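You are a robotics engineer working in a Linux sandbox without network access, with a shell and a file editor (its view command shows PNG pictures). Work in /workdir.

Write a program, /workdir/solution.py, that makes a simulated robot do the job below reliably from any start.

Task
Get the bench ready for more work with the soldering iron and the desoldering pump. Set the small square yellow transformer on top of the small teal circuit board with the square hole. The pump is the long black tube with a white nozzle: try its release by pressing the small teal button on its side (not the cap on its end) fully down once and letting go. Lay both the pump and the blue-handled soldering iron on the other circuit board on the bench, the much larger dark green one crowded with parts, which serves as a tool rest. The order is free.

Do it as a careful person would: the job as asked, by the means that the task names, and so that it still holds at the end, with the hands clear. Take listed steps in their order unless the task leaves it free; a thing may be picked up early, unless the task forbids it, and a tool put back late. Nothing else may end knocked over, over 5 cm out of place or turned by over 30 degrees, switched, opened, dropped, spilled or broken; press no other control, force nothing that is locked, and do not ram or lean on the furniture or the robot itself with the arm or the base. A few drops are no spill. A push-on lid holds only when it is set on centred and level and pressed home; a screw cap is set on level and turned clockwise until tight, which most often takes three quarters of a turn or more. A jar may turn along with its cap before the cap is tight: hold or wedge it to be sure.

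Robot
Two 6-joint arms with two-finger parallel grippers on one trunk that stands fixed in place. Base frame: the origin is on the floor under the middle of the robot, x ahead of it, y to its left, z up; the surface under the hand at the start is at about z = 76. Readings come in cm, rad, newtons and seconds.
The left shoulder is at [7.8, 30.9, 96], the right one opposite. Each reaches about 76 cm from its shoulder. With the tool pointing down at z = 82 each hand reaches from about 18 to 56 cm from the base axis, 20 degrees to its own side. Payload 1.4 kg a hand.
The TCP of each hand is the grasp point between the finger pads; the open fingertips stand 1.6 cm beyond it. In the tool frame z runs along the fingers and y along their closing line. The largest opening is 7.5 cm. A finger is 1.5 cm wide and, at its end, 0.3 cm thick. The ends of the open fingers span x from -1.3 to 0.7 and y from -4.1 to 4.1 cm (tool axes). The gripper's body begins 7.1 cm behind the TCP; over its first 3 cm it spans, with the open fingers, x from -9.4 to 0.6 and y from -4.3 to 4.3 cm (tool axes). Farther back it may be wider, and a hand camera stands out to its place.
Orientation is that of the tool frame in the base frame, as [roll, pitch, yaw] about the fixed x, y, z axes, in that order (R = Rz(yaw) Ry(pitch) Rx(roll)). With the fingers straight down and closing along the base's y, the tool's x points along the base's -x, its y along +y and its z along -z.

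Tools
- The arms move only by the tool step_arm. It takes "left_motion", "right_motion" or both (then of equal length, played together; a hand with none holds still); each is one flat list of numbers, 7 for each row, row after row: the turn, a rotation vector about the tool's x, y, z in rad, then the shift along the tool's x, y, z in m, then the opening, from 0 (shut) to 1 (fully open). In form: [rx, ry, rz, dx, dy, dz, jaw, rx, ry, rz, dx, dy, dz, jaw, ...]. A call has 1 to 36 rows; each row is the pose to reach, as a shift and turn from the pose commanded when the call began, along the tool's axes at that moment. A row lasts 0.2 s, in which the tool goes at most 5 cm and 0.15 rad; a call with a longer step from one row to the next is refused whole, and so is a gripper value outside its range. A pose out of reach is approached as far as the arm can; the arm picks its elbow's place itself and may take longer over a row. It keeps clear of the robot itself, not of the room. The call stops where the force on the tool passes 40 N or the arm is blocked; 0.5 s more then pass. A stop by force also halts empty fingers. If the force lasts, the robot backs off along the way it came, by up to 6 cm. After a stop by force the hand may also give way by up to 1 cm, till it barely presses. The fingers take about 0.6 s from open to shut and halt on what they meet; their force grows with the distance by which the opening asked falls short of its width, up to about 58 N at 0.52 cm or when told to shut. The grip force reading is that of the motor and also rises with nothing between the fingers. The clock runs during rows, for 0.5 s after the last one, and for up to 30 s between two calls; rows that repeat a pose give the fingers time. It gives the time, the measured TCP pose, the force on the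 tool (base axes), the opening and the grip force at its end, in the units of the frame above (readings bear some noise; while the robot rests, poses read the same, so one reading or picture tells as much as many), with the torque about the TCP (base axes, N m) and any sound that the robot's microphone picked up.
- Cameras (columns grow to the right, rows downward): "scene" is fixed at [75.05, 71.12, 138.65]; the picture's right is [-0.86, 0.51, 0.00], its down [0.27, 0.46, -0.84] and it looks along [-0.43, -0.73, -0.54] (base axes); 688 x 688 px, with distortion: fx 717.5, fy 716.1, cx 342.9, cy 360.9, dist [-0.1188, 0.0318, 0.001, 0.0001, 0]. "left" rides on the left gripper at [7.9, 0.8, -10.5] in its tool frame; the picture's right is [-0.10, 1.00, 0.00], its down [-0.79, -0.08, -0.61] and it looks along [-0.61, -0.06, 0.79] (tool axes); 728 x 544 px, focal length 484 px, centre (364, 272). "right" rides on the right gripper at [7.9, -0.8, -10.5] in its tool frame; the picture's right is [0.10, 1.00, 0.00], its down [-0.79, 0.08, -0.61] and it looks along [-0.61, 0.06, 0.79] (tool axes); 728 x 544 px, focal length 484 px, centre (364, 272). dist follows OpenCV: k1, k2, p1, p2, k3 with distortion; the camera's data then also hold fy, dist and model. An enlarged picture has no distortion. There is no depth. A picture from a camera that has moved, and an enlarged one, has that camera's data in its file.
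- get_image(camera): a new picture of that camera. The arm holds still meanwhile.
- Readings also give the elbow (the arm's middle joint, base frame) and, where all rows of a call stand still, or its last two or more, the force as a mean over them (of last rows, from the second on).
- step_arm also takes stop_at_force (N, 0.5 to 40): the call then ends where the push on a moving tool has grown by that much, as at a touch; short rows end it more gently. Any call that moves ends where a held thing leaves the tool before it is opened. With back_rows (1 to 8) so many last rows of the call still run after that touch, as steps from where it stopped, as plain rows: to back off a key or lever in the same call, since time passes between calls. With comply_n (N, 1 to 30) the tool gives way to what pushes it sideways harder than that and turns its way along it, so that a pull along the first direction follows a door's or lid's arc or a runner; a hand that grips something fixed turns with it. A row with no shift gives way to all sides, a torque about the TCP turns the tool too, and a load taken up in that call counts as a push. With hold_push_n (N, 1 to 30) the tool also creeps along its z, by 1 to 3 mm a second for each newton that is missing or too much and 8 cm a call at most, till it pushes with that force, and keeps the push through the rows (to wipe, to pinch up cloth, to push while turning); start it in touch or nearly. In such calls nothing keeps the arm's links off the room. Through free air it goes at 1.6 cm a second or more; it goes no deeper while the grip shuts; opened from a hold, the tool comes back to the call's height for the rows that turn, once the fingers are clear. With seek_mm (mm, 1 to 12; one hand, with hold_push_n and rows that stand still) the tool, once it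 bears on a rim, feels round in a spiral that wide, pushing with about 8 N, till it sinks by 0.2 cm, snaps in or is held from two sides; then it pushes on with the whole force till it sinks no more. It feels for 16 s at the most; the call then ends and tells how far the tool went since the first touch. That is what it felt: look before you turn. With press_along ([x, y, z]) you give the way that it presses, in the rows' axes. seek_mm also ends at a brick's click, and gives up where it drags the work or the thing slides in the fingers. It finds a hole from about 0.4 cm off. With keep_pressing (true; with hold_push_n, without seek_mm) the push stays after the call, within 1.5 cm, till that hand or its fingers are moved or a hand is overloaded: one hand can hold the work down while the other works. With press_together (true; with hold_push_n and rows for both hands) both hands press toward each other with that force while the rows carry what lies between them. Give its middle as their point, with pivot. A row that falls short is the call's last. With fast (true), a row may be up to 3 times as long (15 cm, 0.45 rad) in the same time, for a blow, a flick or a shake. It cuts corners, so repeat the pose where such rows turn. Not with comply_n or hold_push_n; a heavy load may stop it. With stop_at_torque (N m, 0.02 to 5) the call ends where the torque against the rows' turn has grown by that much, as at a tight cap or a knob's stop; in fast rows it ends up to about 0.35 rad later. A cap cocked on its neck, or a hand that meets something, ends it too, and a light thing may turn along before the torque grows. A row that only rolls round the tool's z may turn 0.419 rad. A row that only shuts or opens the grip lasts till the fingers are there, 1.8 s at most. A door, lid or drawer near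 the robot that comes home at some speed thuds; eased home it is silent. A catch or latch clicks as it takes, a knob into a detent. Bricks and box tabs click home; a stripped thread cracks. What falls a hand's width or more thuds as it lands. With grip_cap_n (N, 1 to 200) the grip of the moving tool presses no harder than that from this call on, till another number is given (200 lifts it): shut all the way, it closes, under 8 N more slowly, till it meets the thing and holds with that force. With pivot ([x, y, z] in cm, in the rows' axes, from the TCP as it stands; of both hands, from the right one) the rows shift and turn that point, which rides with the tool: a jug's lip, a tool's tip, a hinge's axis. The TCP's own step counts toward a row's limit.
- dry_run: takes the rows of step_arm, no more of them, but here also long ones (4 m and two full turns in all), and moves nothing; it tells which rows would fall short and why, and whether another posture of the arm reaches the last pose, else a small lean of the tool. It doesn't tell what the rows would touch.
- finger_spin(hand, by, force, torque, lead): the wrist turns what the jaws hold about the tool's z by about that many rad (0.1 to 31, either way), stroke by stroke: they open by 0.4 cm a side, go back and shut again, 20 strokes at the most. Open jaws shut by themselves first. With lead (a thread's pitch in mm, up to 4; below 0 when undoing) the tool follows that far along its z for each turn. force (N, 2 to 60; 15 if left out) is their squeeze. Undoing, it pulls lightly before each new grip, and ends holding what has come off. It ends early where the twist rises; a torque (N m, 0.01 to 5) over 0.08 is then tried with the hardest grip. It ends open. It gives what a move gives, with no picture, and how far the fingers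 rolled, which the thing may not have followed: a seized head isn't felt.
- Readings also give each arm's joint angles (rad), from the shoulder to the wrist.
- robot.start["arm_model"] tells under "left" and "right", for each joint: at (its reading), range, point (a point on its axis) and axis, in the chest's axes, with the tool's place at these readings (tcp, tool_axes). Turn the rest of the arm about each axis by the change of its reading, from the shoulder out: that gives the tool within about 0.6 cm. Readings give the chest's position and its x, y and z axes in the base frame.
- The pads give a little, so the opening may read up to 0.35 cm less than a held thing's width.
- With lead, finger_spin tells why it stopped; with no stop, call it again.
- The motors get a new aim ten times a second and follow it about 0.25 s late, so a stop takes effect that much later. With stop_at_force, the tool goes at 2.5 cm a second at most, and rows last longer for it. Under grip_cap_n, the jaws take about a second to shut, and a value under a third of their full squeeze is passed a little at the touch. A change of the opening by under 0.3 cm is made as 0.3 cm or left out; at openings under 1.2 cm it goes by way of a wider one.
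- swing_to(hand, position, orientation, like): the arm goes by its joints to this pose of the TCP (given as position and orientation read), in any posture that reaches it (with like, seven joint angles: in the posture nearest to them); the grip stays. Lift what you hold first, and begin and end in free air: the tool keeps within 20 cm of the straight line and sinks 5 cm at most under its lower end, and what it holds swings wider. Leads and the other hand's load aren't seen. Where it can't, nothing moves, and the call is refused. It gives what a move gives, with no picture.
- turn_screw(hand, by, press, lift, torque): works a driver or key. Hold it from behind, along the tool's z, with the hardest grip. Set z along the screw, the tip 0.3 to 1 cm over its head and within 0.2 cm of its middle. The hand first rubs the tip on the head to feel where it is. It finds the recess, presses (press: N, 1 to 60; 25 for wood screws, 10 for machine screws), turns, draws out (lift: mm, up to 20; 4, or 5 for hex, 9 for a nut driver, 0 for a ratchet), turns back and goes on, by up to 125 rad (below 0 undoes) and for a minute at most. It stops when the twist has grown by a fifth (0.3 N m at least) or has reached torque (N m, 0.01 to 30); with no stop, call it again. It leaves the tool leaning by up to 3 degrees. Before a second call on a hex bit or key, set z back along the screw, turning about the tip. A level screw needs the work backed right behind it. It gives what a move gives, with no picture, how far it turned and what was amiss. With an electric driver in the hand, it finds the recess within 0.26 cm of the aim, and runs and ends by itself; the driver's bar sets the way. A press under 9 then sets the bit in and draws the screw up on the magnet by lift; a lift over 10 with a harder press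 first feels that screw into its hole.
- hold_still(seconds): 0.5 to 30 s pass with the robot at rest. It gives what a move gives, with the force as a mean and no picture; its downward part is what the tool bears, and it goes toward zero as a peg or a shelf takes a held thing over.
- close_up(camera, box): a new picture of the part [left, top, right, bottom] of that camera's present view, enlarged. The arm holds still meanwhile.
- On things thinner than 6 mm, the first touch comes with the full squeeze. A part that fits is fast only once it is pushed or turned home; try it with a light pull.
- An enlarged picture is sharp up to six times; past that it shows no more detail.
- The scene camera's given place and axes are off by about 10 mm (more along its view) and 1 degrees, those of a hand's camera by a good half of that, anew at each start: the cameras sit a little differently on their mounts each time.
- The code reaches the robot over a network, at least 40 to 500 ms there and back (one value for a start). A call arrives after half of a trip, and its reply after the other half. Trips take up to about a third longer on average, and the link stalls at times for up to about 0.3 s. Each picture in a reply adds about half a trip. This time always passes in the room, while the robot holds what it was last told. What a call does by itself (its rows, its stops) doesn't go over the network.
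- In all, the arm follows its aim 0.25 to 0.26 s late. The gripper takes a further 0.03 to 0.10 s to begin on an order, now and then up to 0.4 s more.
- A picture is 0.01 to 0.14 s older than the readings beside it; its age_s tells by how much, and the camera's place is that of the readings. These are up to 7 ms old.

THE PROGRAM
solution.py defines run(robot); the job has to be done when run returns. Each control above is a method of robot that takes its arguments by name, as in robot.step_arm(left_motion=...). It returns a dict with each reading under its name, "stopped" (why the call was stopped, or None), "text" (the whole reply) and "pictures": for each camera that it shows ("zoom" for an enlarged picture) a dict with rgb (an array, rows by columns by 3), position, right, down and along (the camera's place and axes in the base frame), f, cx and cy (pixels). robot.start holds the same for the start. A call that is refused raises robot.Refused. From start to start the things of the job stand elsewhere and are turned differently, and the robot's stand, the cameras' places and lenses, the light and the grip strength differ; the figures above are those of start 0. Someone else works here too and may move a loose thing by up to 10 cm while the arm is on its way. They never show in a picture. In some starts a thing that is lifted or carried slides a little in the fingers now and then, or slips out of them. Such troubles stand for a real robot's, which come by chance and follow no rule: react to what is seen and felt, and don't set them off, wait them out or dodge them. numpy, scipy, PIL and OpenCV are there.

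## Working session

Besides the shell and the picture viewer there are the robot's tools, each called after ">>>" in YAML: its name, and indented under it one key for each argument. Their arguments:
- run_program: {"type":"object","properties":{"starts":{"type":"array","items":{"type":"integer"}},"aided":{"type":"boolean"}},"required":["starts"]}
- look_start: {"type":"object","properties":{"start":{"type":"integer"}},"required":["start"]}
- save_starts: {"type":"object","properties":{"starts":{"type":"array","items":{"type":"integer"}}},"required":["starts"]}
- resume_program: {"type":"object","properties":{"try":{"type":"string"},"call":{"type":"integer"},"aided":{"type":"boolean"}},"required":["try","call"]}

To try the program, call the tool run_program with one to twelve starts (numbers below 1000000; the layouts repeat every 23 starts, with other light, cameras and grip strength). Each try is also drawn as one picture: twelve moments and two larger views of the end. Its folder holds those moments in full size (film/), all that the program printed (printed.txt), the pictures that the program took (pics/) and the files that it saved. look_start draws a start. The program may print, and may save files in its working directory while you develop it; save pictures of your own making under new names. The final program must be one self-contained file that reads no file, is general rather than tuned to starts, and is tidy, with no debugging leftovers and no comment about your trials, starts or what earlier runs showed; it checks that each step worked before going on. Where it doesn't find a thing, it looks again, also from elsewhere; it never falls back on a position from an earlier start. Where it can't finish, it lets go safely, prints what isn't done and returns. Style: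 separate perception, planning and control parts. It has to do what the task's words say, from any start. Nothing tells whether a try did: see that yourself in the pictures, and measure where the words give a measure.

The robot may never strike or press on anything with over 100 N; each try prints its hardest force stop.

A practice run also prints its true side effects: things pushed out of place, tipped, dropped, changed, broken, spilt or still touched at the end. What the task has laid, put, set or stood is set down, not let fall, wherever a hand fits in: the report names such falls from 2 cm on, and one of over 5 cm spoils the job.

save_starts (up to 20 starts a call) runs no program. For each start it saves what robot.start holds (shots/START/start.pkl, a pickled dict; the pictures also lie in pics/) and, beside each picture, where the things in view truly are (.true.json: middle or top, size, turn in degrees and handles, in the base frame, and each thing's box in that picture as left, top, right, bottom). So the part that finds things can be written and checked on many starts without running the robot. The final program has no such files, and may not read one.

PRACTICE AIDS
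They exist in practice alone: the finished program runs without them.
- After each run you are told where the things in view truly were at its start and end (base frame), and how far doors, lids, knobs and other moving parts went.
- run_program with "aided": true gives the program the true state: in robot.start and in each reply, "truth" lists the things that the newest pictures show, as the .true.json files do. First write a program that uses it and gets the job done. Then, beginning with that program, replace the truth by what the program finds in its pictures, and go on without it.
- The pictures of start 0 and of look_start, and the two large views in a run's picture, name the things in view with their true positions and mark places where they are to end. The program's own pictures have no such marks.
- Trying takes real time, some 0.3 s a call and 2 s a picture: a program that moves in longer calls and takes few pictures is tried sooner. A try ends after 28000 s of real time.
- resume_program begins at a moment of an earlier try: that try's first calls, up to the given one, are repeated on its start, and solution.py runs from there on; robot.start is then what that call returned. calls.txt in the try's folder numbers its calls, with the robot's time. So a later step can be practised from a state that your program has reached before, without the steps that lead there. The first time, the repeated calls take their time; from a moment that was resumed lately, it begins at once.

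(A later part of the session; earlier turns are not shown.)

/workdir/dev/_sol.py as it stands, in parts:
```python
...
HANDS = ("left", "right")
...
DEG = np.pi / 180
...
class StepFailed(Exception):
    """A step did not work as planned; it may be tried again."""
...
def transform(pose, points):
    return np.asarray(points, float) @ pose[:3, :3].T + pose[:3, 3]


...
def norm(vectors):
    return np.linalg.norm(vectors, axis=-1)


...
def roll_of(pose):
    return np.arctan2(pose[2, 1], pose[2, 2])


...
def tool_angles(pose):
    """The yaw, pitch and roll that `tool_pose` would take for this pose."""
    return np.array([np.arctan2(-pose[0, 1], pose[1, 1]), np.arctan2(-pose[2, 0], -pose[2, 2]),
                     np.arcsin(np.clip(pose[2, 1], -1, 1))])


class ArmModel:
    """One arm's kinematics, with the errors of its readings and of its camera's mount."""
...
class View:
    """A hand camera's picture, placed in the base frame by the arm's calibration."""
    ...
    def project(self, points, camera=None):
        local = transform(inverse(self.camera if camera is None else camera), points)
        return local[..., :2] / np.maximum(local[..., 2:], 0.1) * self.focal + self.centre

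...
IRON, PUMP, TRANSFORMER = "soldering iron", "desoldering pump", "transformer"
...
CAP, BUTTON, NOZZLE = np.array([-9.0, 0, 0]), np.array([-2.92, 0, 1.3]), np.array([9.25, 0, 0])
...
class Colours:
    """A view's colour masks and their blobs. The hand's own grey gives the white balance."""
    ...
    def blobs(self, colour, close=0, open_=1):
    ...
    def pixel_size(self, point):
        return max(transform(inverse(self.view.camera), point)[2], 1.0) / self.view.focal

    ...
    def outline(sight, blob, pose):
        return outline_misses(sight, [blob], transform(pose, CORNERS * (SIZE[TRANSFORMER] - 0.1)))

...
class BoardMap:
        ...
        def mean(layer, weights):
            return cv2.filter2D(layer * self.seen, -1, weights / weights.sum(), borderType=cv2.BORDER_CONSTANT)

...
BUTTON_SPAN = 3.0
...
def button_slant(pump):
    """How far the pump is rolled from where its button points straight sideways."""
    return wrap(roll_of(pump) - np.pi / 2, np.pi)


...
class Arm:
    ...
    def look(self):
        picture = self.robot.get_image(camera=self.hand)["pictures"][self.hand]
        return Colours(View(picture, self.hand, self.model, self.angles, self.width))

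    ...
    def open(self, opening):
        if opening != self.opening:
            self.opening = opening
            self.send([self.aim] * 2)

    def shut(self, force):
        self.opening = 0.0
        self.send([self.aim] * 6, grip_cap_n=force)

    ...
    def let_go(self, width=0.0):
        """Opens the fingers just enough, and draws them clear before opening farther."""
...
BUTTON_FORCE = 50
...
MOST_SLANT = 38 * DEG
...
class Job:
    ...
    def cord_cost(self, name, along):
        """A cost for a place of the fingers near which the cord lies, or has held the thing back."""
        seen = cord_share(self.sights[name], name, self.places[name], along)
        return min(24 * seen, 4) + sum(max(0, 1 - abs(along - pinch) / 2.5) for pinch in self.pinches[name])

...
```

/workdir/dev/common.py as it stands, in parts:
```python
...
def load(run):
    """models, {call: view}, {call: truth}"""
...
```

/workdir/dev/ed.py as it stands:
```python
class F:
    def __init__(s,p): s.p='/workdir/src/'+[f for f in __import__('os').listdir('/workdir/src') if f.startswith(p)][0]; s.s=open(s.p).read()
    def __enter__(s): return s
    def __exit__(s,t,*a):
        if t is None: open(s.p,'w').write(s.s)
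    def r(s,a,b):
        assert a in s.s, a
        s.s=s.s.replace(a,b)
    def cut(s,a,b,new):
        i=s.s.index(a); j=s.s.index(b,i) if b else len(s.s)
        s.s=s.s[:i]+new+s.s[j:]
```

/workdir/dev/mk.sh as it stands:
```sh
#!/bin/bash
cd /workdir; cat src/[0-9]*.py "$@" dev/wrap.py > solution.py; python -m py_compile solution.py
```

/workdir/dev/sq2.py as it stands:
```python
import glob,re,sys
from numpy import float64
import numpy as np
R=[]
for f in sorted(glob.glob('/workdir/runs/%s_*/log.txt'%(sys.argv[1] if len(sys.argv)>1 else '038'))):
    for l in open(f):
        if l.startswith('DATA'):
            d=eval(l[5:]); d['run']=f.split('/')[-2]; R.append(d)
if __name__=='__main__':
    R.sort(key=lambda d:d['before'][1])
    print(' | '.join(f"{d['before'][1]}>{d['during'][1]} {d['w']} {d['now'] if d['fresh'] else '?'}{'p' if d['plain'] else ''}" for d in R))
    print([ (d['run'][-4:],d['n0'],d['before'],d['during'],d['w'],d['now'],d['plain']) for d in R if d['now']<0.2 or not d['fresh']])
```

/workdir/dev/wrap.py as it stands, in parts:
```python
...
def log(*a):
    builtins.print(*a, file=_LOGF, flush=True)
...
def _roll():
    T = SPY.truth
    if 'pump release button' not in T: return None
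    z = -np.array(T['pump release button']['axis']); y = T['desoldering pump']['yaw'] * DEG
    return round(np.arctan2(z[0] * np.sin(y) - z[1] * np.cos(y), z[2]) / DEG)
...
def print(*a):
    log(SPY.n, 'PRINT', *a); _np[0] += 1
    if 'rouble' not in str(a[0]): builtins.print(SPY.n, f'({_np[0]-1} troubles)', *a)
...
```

View /workdir/dev/m.jpg

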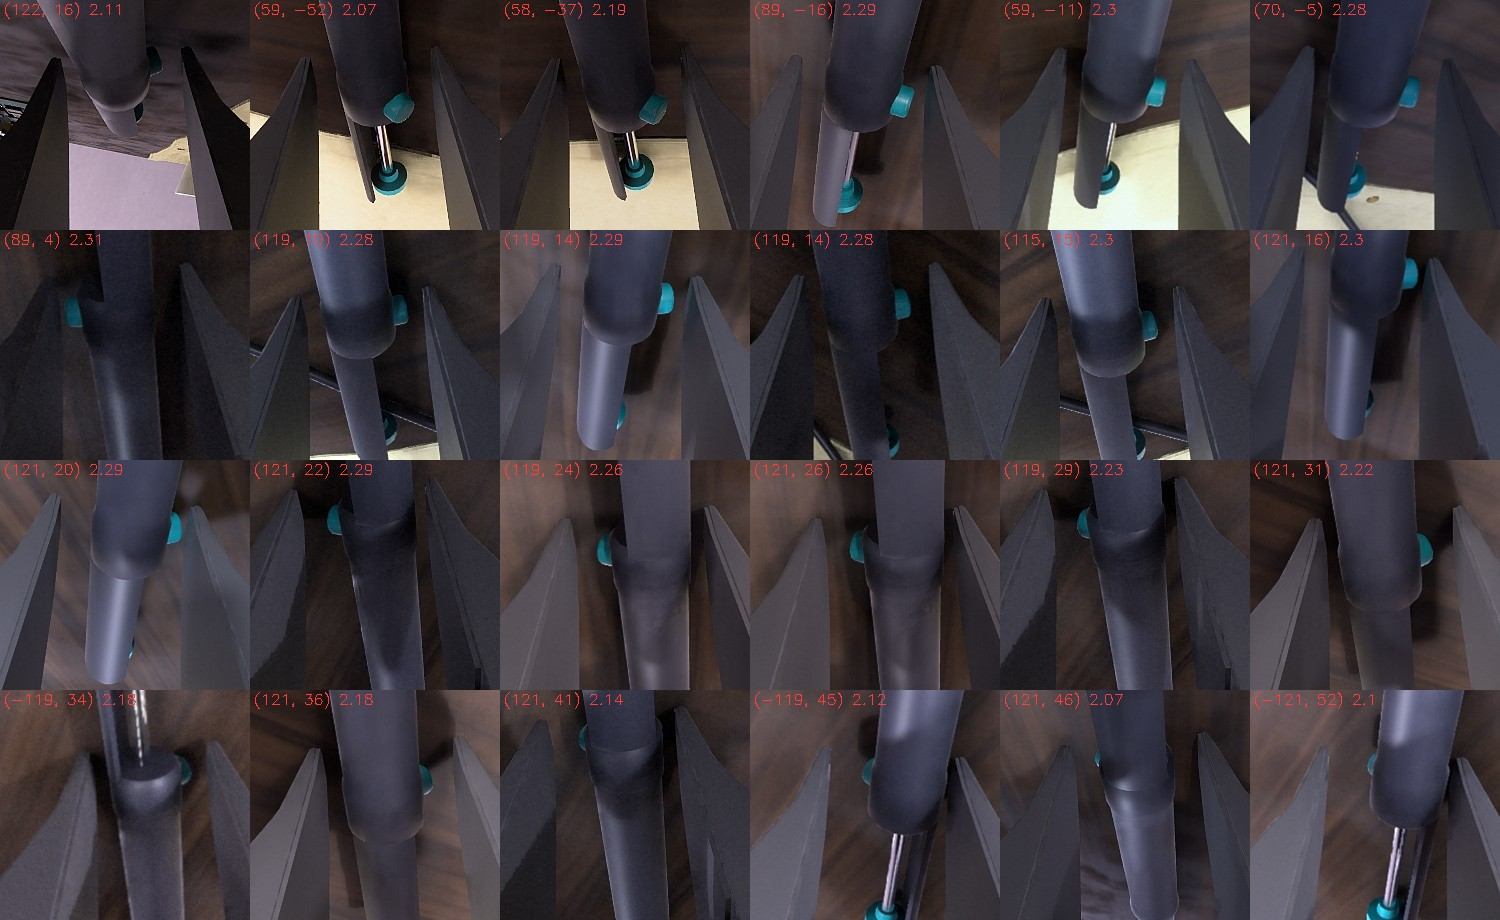

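```bash
cd /workdir/dev; cat > sq4.py <<'E'
from common import *
import common
from sq2 import R
import re
src=open('common.py').read()
out=[]
def button(sight,pose):
    point=transform(pose,BUTTON); size,pixel=sight.pixel_size(point),sight.view.project(point)
    bl=[b for b in sight.blobs('teal') if norm(b.middle-pixel)*size<1.3]
    if not bl: return 0,0,0
    b=min(bl,key=lambda b:norm(b.middle-pixel))
    r=cv2.minAreaRect(b.outline.astype(np.float32))
    return round(b.area*size**2,2), round((min(r[1])+1)*size,2), round(b.cut.mean(),2)
for run in sorted({d['run'] for d in R}):
    D=pickle.load(open(f'/workdir/runs/{run}/log.pkl','rb'))
    M={h:ArmModel(D['start'],h) for h in HANDS}
    for h,v in D['cal'].items(): M[h].offsets,M[h].softness,M[h].base_shift,M[h].mount_error=v
    C={c['n']:c for c in D['calls'] if 'cam' in c}
    def S(n):
        c=C[n];h=c['cam']
        return Colours(View(dict(c['pic'],rgb=cv2.imread(f"/workdir/runs/{run}/v{n:03d}.jpg")[...,::-1]),h,M[h],np.array(c['state'][h+'_joint angles'])[ArmModel.JOINTS],c['state'][h+'_width']))
    for d in R:
        if d['run']!=run: continue
        s=S(d['n0']); p=np.array(d['pose'])
        d['f']=button(s,p); d['ang']=np.round(tool_angles(s.view.tool)[1:]/DEG).astype(int).tolist(); d['believed']=round(roll_of(p)/DEG)
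        s2=S(d['n0']); s2.view.opening+=0.8; d['f2']=button(s2,p)
        out.append(d)
pickle.dump(out,open('sq4.pkl','wb'))
out.sort(key=lambda d:d['f2'][0])
for d in out[:60]: print(d['run'][-4:],d['n0'],d['before'],d['believed'],d['ang'],*d['f'],'|',*d['f2'],d['w'],'' if d['now']>=0.2 else 'FAIL','plain' if d['plain'] else '')
print([ (d['before'][1],float(d['f2'][0]),float(d['f2'][1])) for d in out[-16:]])
E
./py sq4.py
```

```text
1400 277 (121, 41) 112 [0, -10] 0 0 0 | 0 0 0 2.14  
1400 361 (121, 36) 114 [0, -5] 0 0 0 | 0 0 0 2.2  
1400 422 (119, 44) 106 [0, -15] 0 0 0 | 0 0 0 2.11 FAIL 
1400 506 (121, 51) 110 [0, -20] 0 0 0 | 0 0 0 2.11 FAIL 
1401 481 (-81, 6) -97 [0, 15] 0 0 0 | 0 0 0 2.28  
1402 585 (121, 46) 117 [20, -14] 0 0 0 | 0 0 0 2.04 FAIL 
1403 262 (-121, 52) -125 [-1, -20] 0 0 0 | 0 0 0 2.08 FAIL 
1403 387 (-121, 52) -124 [0, -21] 0 0 0 | 0 0 0 2.1 FAIL 
1403 414 (-119, 45) -116 [0, -15] 0 0 0 | 0 0 0 2.12 FAIL 
1403 478 (-119, 34) -118 [0, 5] 0 0 0 | 0 0 0 2.18  
1403 723 (-119, 50) -117 [0, -20] 0 0 0 | 0 0 0 2.1 FAIL 
1403 751 (-119, 29) -122 [0, 0] 0 0 0 | 0 0 0 2.23  
1404 231 (103, 33) 95 [0, 20] 0 0 0 | 0 0 0 2.11 FAIL 
1404 282 (119, 29) 112 [0, 0] 0 0 0 | 0 0 0 2.22  
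1404 311 (119, 10) 114 [6, -20] 0 0 0 | 0 0 0 2.28  
1404 443 (119, 49) 116 [0, 20] 0 0 0 | 0 0 0 2.09 FAIL 
1404 786 (121, 46) 114 [0, 15] 0 0 0 | 0 0 0 2.11 FAIL 
1404 838 (89, 19) 94 [0, 20] 0 0 0 | 0 0 0 2.26  
1404 864 (121, 51) 116 [0, 20] 0 0 0 | 0 0 0 2.11 FAIL 
1405 192 (119, 45) 129 [5, -15] 0 0 0 | 0 0 0 2.08 FAIL 
1405 522 (121, 46) 117 [15, 15] 0 0 0 | 0 0 0 2.05 FAIL 
1405 604 (119, 44) 114 [16, 15] 0 0 0 | 0 0 0 2.05 FAIL 
1405 633 (119, 39) 114 [16, 10] 0 0 0 | 0 0 0 2.05 FAIL 
1405 689 (119, 49) 121 [15, 20] 0 0 0 | 0 0 0 2.05 FAIL 
1406 224 (121, 46) 109 [15, -15] 0 0 0 | 0 0 0 2.07 FAIL 
1406 776 (121, 35) 126 [5, -4] 0 0 0 | 0 0 0 2.22  
1408 657 (119, 24) 116 [30, -5] 0 0 0 | 0 0 0 2.24  plain
1408 745 (122, 16) 109 [40, -15] 0 0 0 | 0 0 0 2.11 FAIL 
1408 773 (119, 23) 109 [29, -6] 0 0 0 | 0 0 0 2.28  
1408 827 (119, 34) 117 [15, -5] 0 0 0 | 0 0 0 2.2  
1402 331 (121, 36) 108 [0, 5] 0.01 0.09 0.0 | 0.01 0.09 0.0 2.18  
1402 749 (122, 32) 107 [0, 0] 0.01 0.13 0.0 | 0.01 0.13 0.0 2.18  
1402 776 (122, 46) 108 [15, -15] 0.02 0.12 0.0 | 0.02 0.12 0.0 2.11 FAIL 
1406 810 (121, 27) 127 [15, 4] 0.02 0.16 0.0 | 0.02 0.16 0.0 2.26  
1400 392 (121, 41) 117 [0, -10] 0.03 0.12 0.0 | 0.03 0.12 0.0 2.14  
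1402 723 (121, 41) 117 [5, -10] 0.03 0.12 0.0 | 0.03 0.12 0.0 2.15  
1408 262 (58, -37) 57 [15, -5] 0.03 0.18 0.0 | 0.03 0.18 0.0 2.19  
1408 416 (59, -42) 58 [15, -10] 0.03 0.16 0.0 | 0.03 0.15 0.0 2.15  
1403 641 (-119, 20) -116 [5, -10] 0.04 0.19 0.0 | 0.04 0.19 0.0 2.29  
1408 601 (119, 35) 113 [15, -5] 0.04 0.19 0.0 | 0.04 0.19 0.0 2.19  
1408 632 (121, 27) 104 [30, 5] 0.04 0.18 0.0 | 0.04 0.18 0.0 2.24  
1401 224 (121, 41) 105 [0, -10] 0.05 0.15 0.0 | 0.05 0.15 0.0 2.11  
1401 362 (-121, 46) -126 [10, 15] 0.05 0.16 0.0 | 0.05 0.16 0.0 2.07 FAIL 
1401 733 (-72, -3) -91 [0, 15] 0.04 0.19 0.0 | 0.05 0.19 0.0 2.28  
1408 572 (121, 27) 109 [30, 5] 0.05 0.21 0.0 | 0.05 0.21 0.0 2.22  plain
1400 887 (119, 44) 109 [20, 15] 0.06 0.21 0.0 | 0.06 0.21 0.0 2.08 FAIL 
1404 679 (119, 24) 119 [0, -5] 0.06 0.22 0.0 | 0.06 0.21 0.0 2.24  
1404 731 (121, 11) 117 [5, -20] 0.06 0.25 0.0 | 0.06 0.24 0.0 2.3  
1404 812 (121, 26) 115 [0, -5] 0.06 0.22 0.0 | 0.06 0.22 0.0 2.24  
1400 333 (119, 29) 113 [0, 0] 0.07 0.21 0.0 | 0.07 0.21 0.0 2.23  
1402 696 (121, 36) 119 [0, -5] 0.07 0.23 0.0 | 0.07 0.23 0.0 2.22  
1404 258 (115, 15) 111 [4, -10] 0.07 0.28 0.0 | 0.07 0.28 0.0 2.3  plain
1406 282 (119, 39) 111 [5, -10] 0.07 0.2 0.0 | 0.07 0.2 0.0 2.18  
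1408 499 (119, 14) 113 [10, -15] 0.07 0.25 0.0 | 0.08 0.26 0.0 2.32  plain
1401 170 (121, 36) 110 [0, -5] 0.09 0.21 0.0 | 0.09 0.21 0.0 2.18  
1404 530 (119, 14) 117 [5, -15] 0.09 0.28 0.0 | 0.09 0.28 0.0 2.3  plain
1404 626 (119, 14) 118 [5, -15] 0.08 0.25 0.0 | 0.1 0.27 0.0 2.3  plain
1404 653 (119, 14) 113 [5, -15] 0.1 0.32 0.0 | 0.1 0.34 0.0 2.3  
1406 675 (119, 39) 99 [1, -10] 0.1 0.24 0.0 | 0.1 0.24 0.0 2.15  
1400 187 (121, 17) 129 [0, 15] 0.11 0.29 0.0 | 0.11 0.29 0.0 2.29  plain
[(7, 0.33, 0.54), (-13, 0.34, 0.51), (-13, 0.34, 0.53), (-11, 0.34, 0.51), (4, 0.35, 0.5), (-11, 0.35, 0.51), (5, 0.36, 0.48), (-9, 0.37, 0.51), (-13, 0.37, 0.54), (-16, 0.37, 0.51), (-33, 0.39, 0.56), (-3, 0.43, 0.52), (-34, 0.44, 0.61), (-35, 0.49, 0.69), (-39, 0.5, 0.76), (-36, 0.51, 0.74)]
```

```bash
cd /workdir/dev; cat > sq5.py <<'E'
from common import *
R=pickle.load(open('sq4.pkl','rb'))
def views():
  for run in sorted({d['run'] for d in R}):
    D=pickle.load(open(f'/workdir/runs/{run}/log.pkl','rb'))
    M={h:ArmModel(D['start'],h) for h in HANDS}
    for h,v in D['cal'].items(): M[h].offsets,M[h].softness,M[h].base_shift,M[h].mount_error=v
    C={c['n']:c for c in D['calls'] if 'cam' in c}
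    def S(n):
        c=C[n];h=c['cam']
        return Colours(View(dict(c['pic'],rgb=cv2.imread(f"/workdir/runs/{run}/v{n:03d}.jpg")[...,::-1]),h,M[h],np.array(c['state'][h+'_joint angles'])[ArmModel.JOINTS],c['state'][h+'_width']))
    for d in R:
        if d['run']==run: yield d,S(d['n0']),S(d['n1']),np.array(d['pose'])
if __name__=='__main__':
  out=[]
  for d,s,s1,p in views():
    point=transform(p,BUTTON); size,pixel=s.pixel_size(point),s.view.project(point)
    bl=[b for b in s.blobs('greenish') if norm(b.middle-pixel)*size<1.3]
    f=(0,0,9)
    if bl:
        b=max(bl,key=lambda b:b.area); r=cv2.minAreaRect(b.outline.astype(np.float32))
        f=round(b.area*size**2,2), round((min(r[1])+1)*size,2), round(norm(b.middle-pixel)*size,2)
    d['f']=f; out.append(d)
  out.sort(key=lambda d:d['f'][0])
  print(' | '.join(f"{d['before'][1]} a{d['f'][0]} w{d['f'][1]} d{d['f'][2]}{'' if d['now']>=0.2 else ' FAIL'}{' p' if d['plain'] else ''}" for d in out))
E
./py sq5.py
```

```text
51 a0 w0 d9 FAIL | 24 a0 w0 d9 p | 16 a0 w0 d9 FAIL | 23 a0 w0 d9 | 49 a0.03 w0.15 d0.38 FAIL | 46 a0.04 w0.15 d0.36 FAIL | 52 a0.07 w0.2 d0.24 FAIL | 51 a0.08 w0.23 d0.18 FAIL | 46 a0.08 w0.24 d0.45 FAIL | 44 a0.09 w0.18 d0.12 FAIL | 44 a0.09 w0.21 d0.09 FAIL | 46 a0.1 w0.24 d0.34 FAIL | 49 a0.1 w0.24 d0.19 FAIL | 52 a0.11 w0.25 d0.17 FAIL | 46 a0.12 w0.28 d0.12 FAIL | 46 a0.12 w0.26 d0.17 FAIL | 44 a0.13 w0.27 d0.09 FAIL | 45 a0.13 w0.28 d0.21 FAIL | 39 a0.13 w0.27 d0.13 FAIL | 50 a0.14 w0.28 d0.07 FAIL | 41 a0.15 w0.26 d0.12 | 36 a0.15 w0.27 d0.19 | 41 a0.15 w0.27 d0.11 | 41 a0.16 w0.3 d0.17 | 41 a0.19 w0.34 d0.3 | 39 a0.19 w0.33 d0.2 | 36 a0.2 w0.34 d0.05 | 45 a0.2 w0.35 d0.13 FAIL | 39 a0.21 w0.36 d0.32 | 34 a0.22 w0.39 d0.09 | 35 a0.22 w0.37 d0.04 | 36 a0.23 w0.37 d0.07 | 46 a0.23 w0.4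 d0.1 FAIL | 36 a0.23 w0.39 d0.31 | 32 a0.25 w0.39 d0.12 | 34 a0.26 w0.4 d0.11 | 36 a0.26 w0.4 d0.1 | 33 a0.26 w0.42 d0.22 FAIL | 29 a0.27 w0.41 d0.04 | 31 a0.28 w0.43 d0.02 | 31 a0.3 w0.46 d0.05 | 35 a0.3 w0.44 d0.05 | 35 a0.3 w0.47 d0.12 | 30 a0.31 w0.44 d0.04 | 30 a0.31 w0.44 d0.15 | 31 a0.31 w0.45 d0.09 | 29 a0.31 w0.47 d0.15 | 29 a0.32 w0.46 d0.08 | 24 a0.33 w0.48 d0.06 | 34 a0.33 w0.46 d0.26 | 16 a0.34 w0.49 d0.08 | 27 a0.34 w0.48 d0.13 | 34 a0.34 w0.46 d0.2 | 19 a0.34 w0.47 d0.12 | 22 a0.35 w0.49 d0.1 p | 26 a0.35 w0.49 d0.03 | 26 a0.35 w0.51 d0.1 | 27 a0.35 w0.47 d0.07 p | 20 a0.36 w0.46 d0.15 p | 21 a0.36 w0.48 d0.07 p | 24 a0.36 w0.5 d0.09 | 25 a0.36 w0.49 d0.11 p | 17 a0.37 w0.5 d0.1 p | 24 a0.37 w0.51 d0.05 | 20 a0.37 w0.51 d0.25 | 24 a0.37 w0.52 d0.1 | 24 a0.37 w0.5 d0.03 p | 22 a0.38 w0.51 d0.11 p | 6 a0.38 w0.56 d0.3 | 27 a0.38 w0.53 d0.13 p | 20 a0.39 w0.51 d0.08 p | 11 a0.39 w0.58 d0.07 | 27 a0.39 w0.5 d0.24 | 27 a0.39 w0.52 d0.32 | 16 a0.4 w0.52 d0.21 | 15 a0.4 w0.53 d0.1 p | 19 a0.41 w0.53 d0.02 p | 30 a0.41 w0.55 d0.09 | 16 a0.41 w0.59 d0.18 | 10 a0.41 w0.56 d0.13 | 15 a0.41 w0.55 d0.08 p | 14 a0.41 w0.56 d0.05 p | 14 a0.41 w0.55 d0.07 p | 17 a0.42 w0.56 d0.18 p | 14 a0.42 w0.58 d0.14 | 22 a0.42 w0.54 d0.07 | 12 a0.43 w0.56 d0.15 | 22 a0.43 w0.56 d0.09 | 20 a0.43 w0.55 d0.02 | 15 a0.43 w0.58 d0.18 p | 9 a0.43 w0.57 d0.07 | 16 a0.43 w0.52 d0.02 p | 20 a0.43 w0.56 d0.03 p | 14 a0.43 w0.55 d0.04 p | 14 a0.44 w0.55 d0.11 p | -3 a0.44 w0.55 d0.23 | 14 a0.44 w0.55 d0.06 | 15 a0.44 w0.61 d0.16 p | 4 a0.44 w0.55 d0.09 | 25 a0.44 w0.59 d0.04 | -6 a0.44 w0.54 d0.08 | 6 a0.45 w0.56 d0.11 | -5 a0.45 w0.58 d0.04 | -15 a0.45 w0.59 d0.17 p | -27 a0.46 w0.59 d0.05 | 14 a0.47 w0.56 d0.06 | 4 a0.47 w0.58 d0.18 p | 14 a0.47 w0.57 d0.04 p | -13 a0.48 w0.6 d0.22 | 16 a0.48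 w0.61 d0.0 | 14 a0.48 w0.6 d0.01 p | -6 a0.48 w0.61 d0.05 | -11 a0.48 w0.61 d0.06 | -11 a0.48 w0.62 d0.04 p | -1 a0.49 w0.59 d0.13 p | 4 a0.49 w0.6 d0.19 p | -1 a0.49 w0.6 d0.05 p | 19 a0.49 w0.61 d0.05 | 11 a0.49 w0.61 d0.02 | 14 a0.49 w0.62 d0.01 p | 20 a0.49 w0.61 d0.08 | -11 a0.49 w0.61 d0.04 | -13 a0.5 w0.64 d0.2 p | 12 a0.5 w0.63 d0.03 | 10 a0.5 w0.65 d0.07 | 14 a0.5 w0.64 d0.06 p | -16 a0.51 w0.6 d0.04 | 14 a0.51 w0.63 d0.02 p | 5 a0.53 w0.61 d0.09 p | -42 a0.53 w0.66 d0.08 | -13 a0.54 w0.65 d0.13 p | -37 a0.54 w0.69 d0.1 | -13 a0.55 w0.65 d0.18 p | -41 a0.56 w0.76 d0.07 | -3 a0.56 w0.67 d0.12 | -9 a0.57 w0.68 d0.11 | -13 a0.57 w0.67 d0.24 p | 7 a0.57 w0.7 d0.12 p | -3 a0.57 w0.62 d0.1 | -46 a0.57 w0.72 d0.05 FAIL | -25 a0.59 w0.74 d0.2 | -52 a0.62 w0.78 d0.04 FAIL | -52 a0.64 w0.8 d0.22 FAIL | -39 a0.68 w0.87 d0.04 | -33 a0.7 w0.84 d0.1 | -35 a0.72 w0.88 d0.07 | -36 a0.73 w0.88 d0.06 | -34 a0.75 w0.87 d0.13
```

```bash
cd /workdir/dev; cat > e1.py <<'E'
from ed import F
with F('30') as f:
    f.r('''            "shiny":''','''            "dim teal": (green > 1.25 * red + 3) & (blue < 1.4 * green) & (blue > 0.9 * green),
            "shiny":''')
    f.r('''def fit_pump(''','''def button_area(sight, pose):
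    """How much (cm2) of the button of a pump near this pose shows in a view from close by."""
    point = transform(pose, BUTTON)
    size, pixel = sight.pixel_size(point), sight.view.project(point)
    return sum(blob.area * size ** 2 for blob in sight.blobs("dim teal") if norm(blob.middle - pixel) * size < 1.0)


def fit_pump(''')
with F('60') as f:
    f.r('''# The opening that the fingers read with the button fully down between them.
PRESSED_WIDTH = (2.13, 2.42)''','''# The opening that the fingers read with the button fully down between them.
PRESSED_WIDTH = (2.145, 2.42)
# If less of the button shows between the fingers (cm2), it lies too far under the tube for a pad to press it.
LEAST_BUTTON_AREA = 0.2''')
    f.r('self.pinches = ','self.mishaps = ')
    f.r('''    def cord_cost(self, name, along):
        """A cost for a place of the fingers near which the cord lies, or has held the thing back."""''','''    def spot_cost(self, name, along):
        """A cost for a place of the fingers near which the cord lies, or where they have had no luck before."""''')
    f.r('abs(along - pinch) / 2.5) for pinch in self.pinches[name])','abs(along - spot) / 2.5) for spot in self.mishaps[name])')
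    f.r('self.cord_cost(','self.spot_cost(')
    f.r('self.pinches[handling.name]','self.mishaps[handling.name]')
    f.r('''        """Squeezes the release button down once and lets it go."""
        arm.shut(BUTTON_FORCE)
        self.pressed = PRESSED_WIDTH[0] < arm.width < PRESSED_WIDTH[1]
        arm.let_go(BUTTON_SPAN)
        if not self.pressed:
            raise StepFailed("the fingers did not get the button down")''','''        """Squeezes the release button down once and lets it go, unless the pump has rolled it away from the pad."""
        if len(self.mishaps[PUMP]) > 2 or button_area(arm.look(), self.places[PUMP]) > LEAST_BUTTON_AREA:
            arm.shut(BUTTON_FORCE)
            self.pressed = PRESSED_WIDTH[0] < arm.width < PRESSED_WIDTH[1]
        arm.let_go(BUTTON_SPAN)
        if not self.pressed:
            self.mishaps[PUMP].append(BUTTON[0])
            self.detours[PUMP] = 0
            raise StepFailed("the fingers did not get the button down")''')
E
./py e1.py; cat > sq6.py <<'E'
from sq5 import *
out=[]
for d,s,s1,p in views():
    d['f']=round(button_area(s,p),2); out.append(d)
out.sort(key=lambda d:d['f'])
print(' | '.join(f"{d['before'][1]} {d['f']}{'' if d['now']>=0.2 else ' FAIL'}{' p' if d['plain'] else ''}" for d in out[:75]))
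E
./py sq6.py
```

```text
51 0 FAIL | 46 0.02 FAIL | 49 0.03 FAIL | 23 0.05 | 52 0.06 FAIL | 51 0.06 FAIL | 46 0.06 FAIL | 44 0.07 FAIL | 44 0.07 FAIL | 52 0.08 FAIL | 49 0.08 FAIL | 46 0.09 FAIL | 46 0.1 FAIL | 46 0.1 FAIL | 44 0.11 FAIL | 41 0.12 | 50 0.12 FAIL | 39 0.12 FAIL | 41 0.13 | 45 0.13 FAIL | 36 0.14 | 41 0.15 | 16 0.15 FAIL | 41 0.16 | 45 0.17 FAIL | 36 0.18 | 34 0.18 | 39 0.19 | 46 0.2 FAIL | 36 0.2 | 39 0.2 | 35 0.2 | 36 0.21 | 32 0.22 | 33 0.22 FAIL | 36 0.23 | 34 0.24 | 29 0.25 | 31 0.26 | 24 0.26 p | 35 0.27 | 31 0.28 | 30 0.29 | 30 0.29 | 31 0.29 | 29 0.29 | 29 0.29 | 35 0.29 | 34 0.3 | 34 0.31 | 24 0.31 | 19 0.31 | 26 0.32 | 27 0.33 | 20 0.33 | 26 0.33 | 27 0.33 p | 16 0.34 | 22 0.34 p | 20 0.34 p | 21 0.34 p | 25 0.34 p | 17 0.35 p | 24 0.35 | 24 0.35 | 27 0.35 p | 27 0.35 | 24 0.35 | 24 0.35 p | 22 0.37 p | 6 0.37 | 27 0.37 | 19 0.38 p | 15 0.38 p | 14 0.38 p
```

```bash
cd /workdir/dev; cat > wrong.py <<'E'
_sq = squeezing
_k = [0]
def squeezing(places):
    h = _sq(places); s = button_slant(places[PUMP])
    if abs(s) < MOST_SLANT: _k[0] += 1
    return replace(h, first_twist=-np.sign(s) * 20 * DEG) if _k[0] <= 2 else h
_ba = button_area
def button_area(s, p):
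    a = _ba(s, p); print('area', round(a, 2), _roll()); return a
E
./mk.sh dev/wrong.py
```

```text
(no output)
```

>>> run_program:
  starts: [143,1410,1411,1412]
  aided: true

```text
start 143: the program ran to its end; ended at 672 s after 413 calls; force stops 0; side effects: none; picture: runs/039_start143/film.png
truly, at the start (base frame, cm): small transformer middle [36.4, 15.4, 76.6], turned -148.0 degrees; power circuit board middle [31.0, 4.3, 76.9], turned -102.0 degrees; pump release button middle [46.3, 21.3, 77.9], slid to -0.0 (shut 0.0, open 0.2); desoldering pump middle [47.1, 18.4, 77.1], turned -91.0 degrees; wide green scrap board middle [40.0, -26.2, 76.8], turned 89.0 degrees; soldering iron middle [52.0, -7.4, 77.1], turned 3.0 degrees; pump plunger middle [47.1, 26.1, 77.1], slid to -0.0 (shut 0.0, open 4.0); iron temperature wheel middle [46.0, -7.9, 77.7], turned to 25.0 degrees (shut -125.0, open 125.0); soldering iron cord middle [60.7, 7.6, 76.9]
truly, at the end (base frame, cm): small transformer middle [31.4, 1.7, 78.2], turned 78.0 degrees; power circuit board middle [31.0, 4.3, 76.9], turned -102.0 degrees; pump release button middle [38.4, -24.0, 77.9], slid to -0.0 (shut 0.0, open 0.2); desoldering pump middle [37.6, -27.0, 78.0], turned -85.0 degrees; wide green scrap board middle [40.0, -26.2, 76.8], turned 89.0 degrees; soldering iron middle [42.2, -26.5, 78.4], turned -90.0 degrees; pump plunger middle [36.9, -19.4, 78.7], slid to -0.0 (shut 0.0, open 4.0); iron temperature wheel middle [41.9, -20.4, 78.6], turned to 25.0 degrees (shut -125.0, open 125.0); white solvent dish middle [64.0, -34.0, 77.7], turned -90.0 degrees
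truly, parts that move: pump release button slides from 0 (shut) to 2 (open) mm: -0 at the start, -0 to 2 on the way, -0 at the end; pump plunger slides from 0 (shut) to 40 (open) mm: -0 at the start, -0 to -0 on the way, -0 at the end; iron temperature wheel turns from -125 (shut) to 125 (open) degrees: 25 at the start, 25 to 25 on the way, 25 at the end; nipper handle turns from 0 (shut) to 30 (open) degrees: 29.8 at the start, 29.8 to 29.8 on the way, 29.8 at the end; bench outlet switch turns from -12 (shut) to 12 (open) degrees: -12 at the start, -12 to -12 on the way, -12 at the end
170 (0 troubles) area 0.13 -119
207 (2 troubles) area 0.15 -119
246 (4 troubles) area 0.54 -119
413 (5 troubles) The job is done.

start 1410: the program ran to its end; ended at 670 s after 405 calls; force stops 0; side effects: none; picture: runs/039_start1410/film.png
truly, at the start (base frame, cm): small transformer middle [43.2, 30.2, 76.6], turned -20.0 degrees; power circuit board middle [35.8, 7.6, 76.9], turned -102.0 degrees; pump release button middle [46.7, 20.3, 78.1], slid to -0.0 (shut 0.0, open 0.2); desoldering pump middle [44.0, 19.0, 77.1], turned -166.0 degrees; wide green scrap board middle [44.4, -25.6, 76.8], turned -170.0 degrees; soldering iron middle [57.4, 1.7, 77.1], turned 0.0 degrees; iron temperature wheel middle [51.3, 1.5, 77.8], turned to 25.0 degrees (shut -125.0, open 125.0); pump plunger middle [51.5, 20.9, 77.1], slid to -0.0 (shut 0.0, open 4.0)
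truly, at the end (base frame, cm): small transformer middle [35.1, 5.1, 78.1], turned -100.0 degrees; power circuit board middle [35.5, 6.9, 76.8], turned -101.0 degrees; pump release button middle [47.6, -23.3, 78.4], slid to -0.0 (shut 0.0, open 0.2); desoldering pump middle [44.5, -22.6, 78.0], turned -172.0 degrees; wide green scrap board middle [44.8, -25.8, 76.8], turned -169.0 degrees; soldering iron middle [46.1, -28.1, 77.9], turned 10.0 degrees; iron temperature wheel middle [40.2, -29.1, 79.1], turned to 25.0 degrees (shut -125.0, open 125.0); pump plunger middle [52.2, -21.5, 78.7], slid to -0.0 (shut 0.0, open 4.0); soldering iron cord middle [59.0, -8.5, 77.3]
truly, parts that move: pump release button slides from 0 (shut) to 2 (open) mm: -0 at the start, -0 to 2 on the way, -0 at the end; iron temperature wheel turns from -125 (shut) to 125 (open) degrees: 25 at the start, 25 to 25 on the way, 25 at the end; pump plunger slides from 0 (shut) to 40 (open) mm: -0 at the start, -0 to -0 on the way, -0 at the end; nipper handle turns from 0 (shut) to 30 (open) degrees: 29.8 at the start, 29.8 to 29.8 on the way, 29.8 at the end; bench outlet switch turns from -12 (shut) to 12 (open) degrees: -12 at the start, -12 to -12 on the way, -12 at the end
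135 (0 troubles) area 0 -121
171 (2 troubles) area 0.02 -121
206 (4 troubles) area 0.37 -121
405 (6 troubles) The job is done.

start 1411: the program ran to its end; ended at 763 s after 461 calls; force stops 0; side effects: none; picture: runs/039_start1411/film.png
truly, at the start (base frame, cm): small transformer middle [42.7, 9.0, 76.6], turned 80.0 degrees; power circuit board middle [34.7, -2.2, 76.9], turned -81.0 degrees; pump release button middle [53.0, 14.2, 78.1], slid to -0.0 (shut 0.0, open 0.2); desoldering pump middle [53.4, 11.3, 77.1], turned -93.0 degrees; wide green scrap board middle [43.5, -21.8, 76.8], turned 89.0 degrees; soldering iron middle [58.9, -4.0, 77.1], turned 176.0 degrees; pump plunger middle [53.8, 19.0, 77.1], slid to -0.0 (shut 0.0, open 4.0); iron temperature wheel middle [64.9, -4.2, 77.6], turned to 25.0 degrees (shut -125.0, open 125.0); white solvent dish middle [64.0, -34.0, 77.7], turned -90.0 degrees; large screwdriver middle [76.0, 28.5, 77.1], turned -15.0 degrees; soldering iron cord middle [70.3, -8.4, 76.9]; steel parts dish middle [72.0, -23.0, 77.0], turned -90.0 degrees
truly, at the end (base frame, cm): small transformer middle [35.5, -3.7, 78.2], turned 9.0 degrees; power circuit board middle [34.7, -2.2, 76.9], turned -81.0 degrees; pump release button middle [39.6, -19.4, 78.1], slid to -0.0 (shut 0.0, open 0.2); desoldering pump middle [41.0, -22.2, 78.1], turned -84.0 degrees; wide green scrap board middle [43.5, -21.8, 76.8], turned 89.0 degrees; soldering iron middle [45.7, -22.0, 78.4], turned -91.0 degrees; pump plunger middle [40.3, -14.5, 78.8], slid to -0.0 (shut 0.0, open 4.0); iron temperature wheel middle [45.7, -15.9, 78.6], turned to 25.0 degrees (shut -125.0, open 125.0); white solvent dish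 middle [64.0, -34.0, 77.7], turned -90.0 degrees
truly, parts that move: pump release button slides from 0 (shut) to 2 (open) mm: -0 at the start, -0 to 2 on the way, -0 at the end; pump plunger slides from 0 (shut) to 40 (open) mm: -0 at the start, -0 to -0 on the way, -0 at the end; iron temperature wheel turns from -125 (shut) to 125 (open) degrees: 25 at the start, 25 to 25 on the way, 25 at the end; nipper handle turns from 0 (shut) to 30 (open) degrees: 29.8 at the start, 29.8 to 29.8 on the way, 29.8 at the end; bench outlet switch turns from -12 (shut) to 12 (open) degrees: -12 at the start, -12 to -12 on the way, -12 at the end
226 (0 troubles) area 0.7 59
265 (2 troubles) area 0.73 55
301 (4 troubles) area 0.34 121
461 (5 troubles) The job is done.

start 1412: the program ran to its end; ended at 680 s after 418 calls; force stops 0; side effects: none; picture: runs/039_start1412/film.png
truly, at the start (base frame, cm): small transformer middle [30.6, 20.5, 76.6], turned 168.0 degrees; power circuit board middle [33.5, 10.1, 76.9], turned 180.0 degrees; pump release button middle [47.1, 28.5, 78.1], slid to -0.0 (shut 0.0, open 0.2); desoldering pump middle [48.2, 25.7, 77.1], turned -80.0 degrees; wide green scrap board middle [37.5, -24.0, 76.8], turned 2.0 degrees; soldering iron middle [47.7, -4.6, 77.1], turned 143.0 degrees; iron temperature wheel middle [52.4, -8.4, 77.6], turned to 25.0 degrees (shut -125.0, open 125.0); pump plunger middle [46.8, 33.3, 77.1], slid to -0.0 (shut 0.0, open 4.0)
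truly, at the end (base frame, cm): small transformer middle [31.1, 10.0, 78.2], turned 90.0 degrees; power circuit board middle [33.5, 10.1, 76.9], turned 180.0 degrees; pump release button middle [39.4, -20.0, 78.1], slid to -0.0 (shut 0.0, open 0.2); desoldering pump middle [36.7, -21.6, 78.0], turned -171.0 degrees; wide green scrap board middle [37.5, -24.0, 76.8], turned 2.0 degrees; soldering iron middle [37.7, -27.0, 78.1], turned -178.0 degrees; iron temperature wheel middle [43.7, -27.1, 78.1], turned to 25.0 degrees (shut -125.0, open 125.0); pump plunger middle [44.3, -20.4, 78.7], slid to -0.0 (shut 0.0, open 4.0); white solvent dish middle [64.0, -29.0, 77.7], turned -90.0 degrees; large screwdriver middle [76.0, 33.5, 77.1], turned -15.0 degrees
truly, parts that move: pump release button slides from 0 (shut) to 2 (open) mm: -0 at the start, -0 to 2 on the way, -0 at the end; iron temperature wheel turns from -125 (shut) to 125 (open) degrees: 25 at the start, 25 to 25 on the way, 25 at the end; pump plunger slides from 0 (shut) to 40 (open) mm: -0 at the start, -0 to -0 on the way, -0 at the end; nipper handle turns from 0 (shut) to 30 (open) degrees: 29.8 at the start, 29.8 to 29.8 on the way, 29.8 at the end; tweezer leaf turns from 0 (shut) to 3 (open) degrees: 3.2 at the start, 3.2 to 3.2 on the way, 3.2 at the end
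260 (0 troubles) area 0.54 89
418 (1 troubles) The job is done.
```

```bash
cd /workdir/dev; cat > e1.py <<'E'
from ed import F
with F('60') as f:
    f.r('''# If less of the button shows between the fingers (cm2), it lies too far under the tube for a pad to press it.
LEAST_BUTTON_AREA = 0.2''','''# How much of the button shows (cm2) when it faces a pad; it is less under the tube and more on top of it.
FACING_AREA = (0.2, 0.66)''')
    f.r('''        if len(self.mishaps[PUMP]) > 2 or button_area(arm.look(), self.places[PUMP]) > LEAST_BUTTON_AREA:''','''        faces_pad = FACING_AREA[0] < button_area(arm.look(), self.places[PUMP]) < FACING_AREA[1]
        if faces_pad or len(self.mishaps[PUMP]) > 2:''')
    f.r('or where they have had no luck before','or where a step has already failed')
E
./py e1.py; cd ..; rm -rf runs/*/pics; cat src/[0-9]*.py > solution.py; python dev/lint.py; cp solution.py dev/final_v4.py; cp -r src dev/src_v24; grep -n "PRINT" runs/039_start1410/log.txt | cut -c1-200
```

```text
long lines [] trailing [] lines 1806
unused ['_', '__init__', 'run']
[]
257:135 PRINT area 0 -121
264:139 PRINT Trouble: the fingers did not get the button down
326:171 PRINT area 0.02 -121
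333:175 PRINT Trouble: the fingers did not get the button down
395:206 PRINT area 0.37 -121
593:307 PRINT Trouble: the left arm stopped: stopped in row 4 (left hand): the held thing left the tool; the commanded pose is now the measured one
777:405 PRINT The job is done.
```

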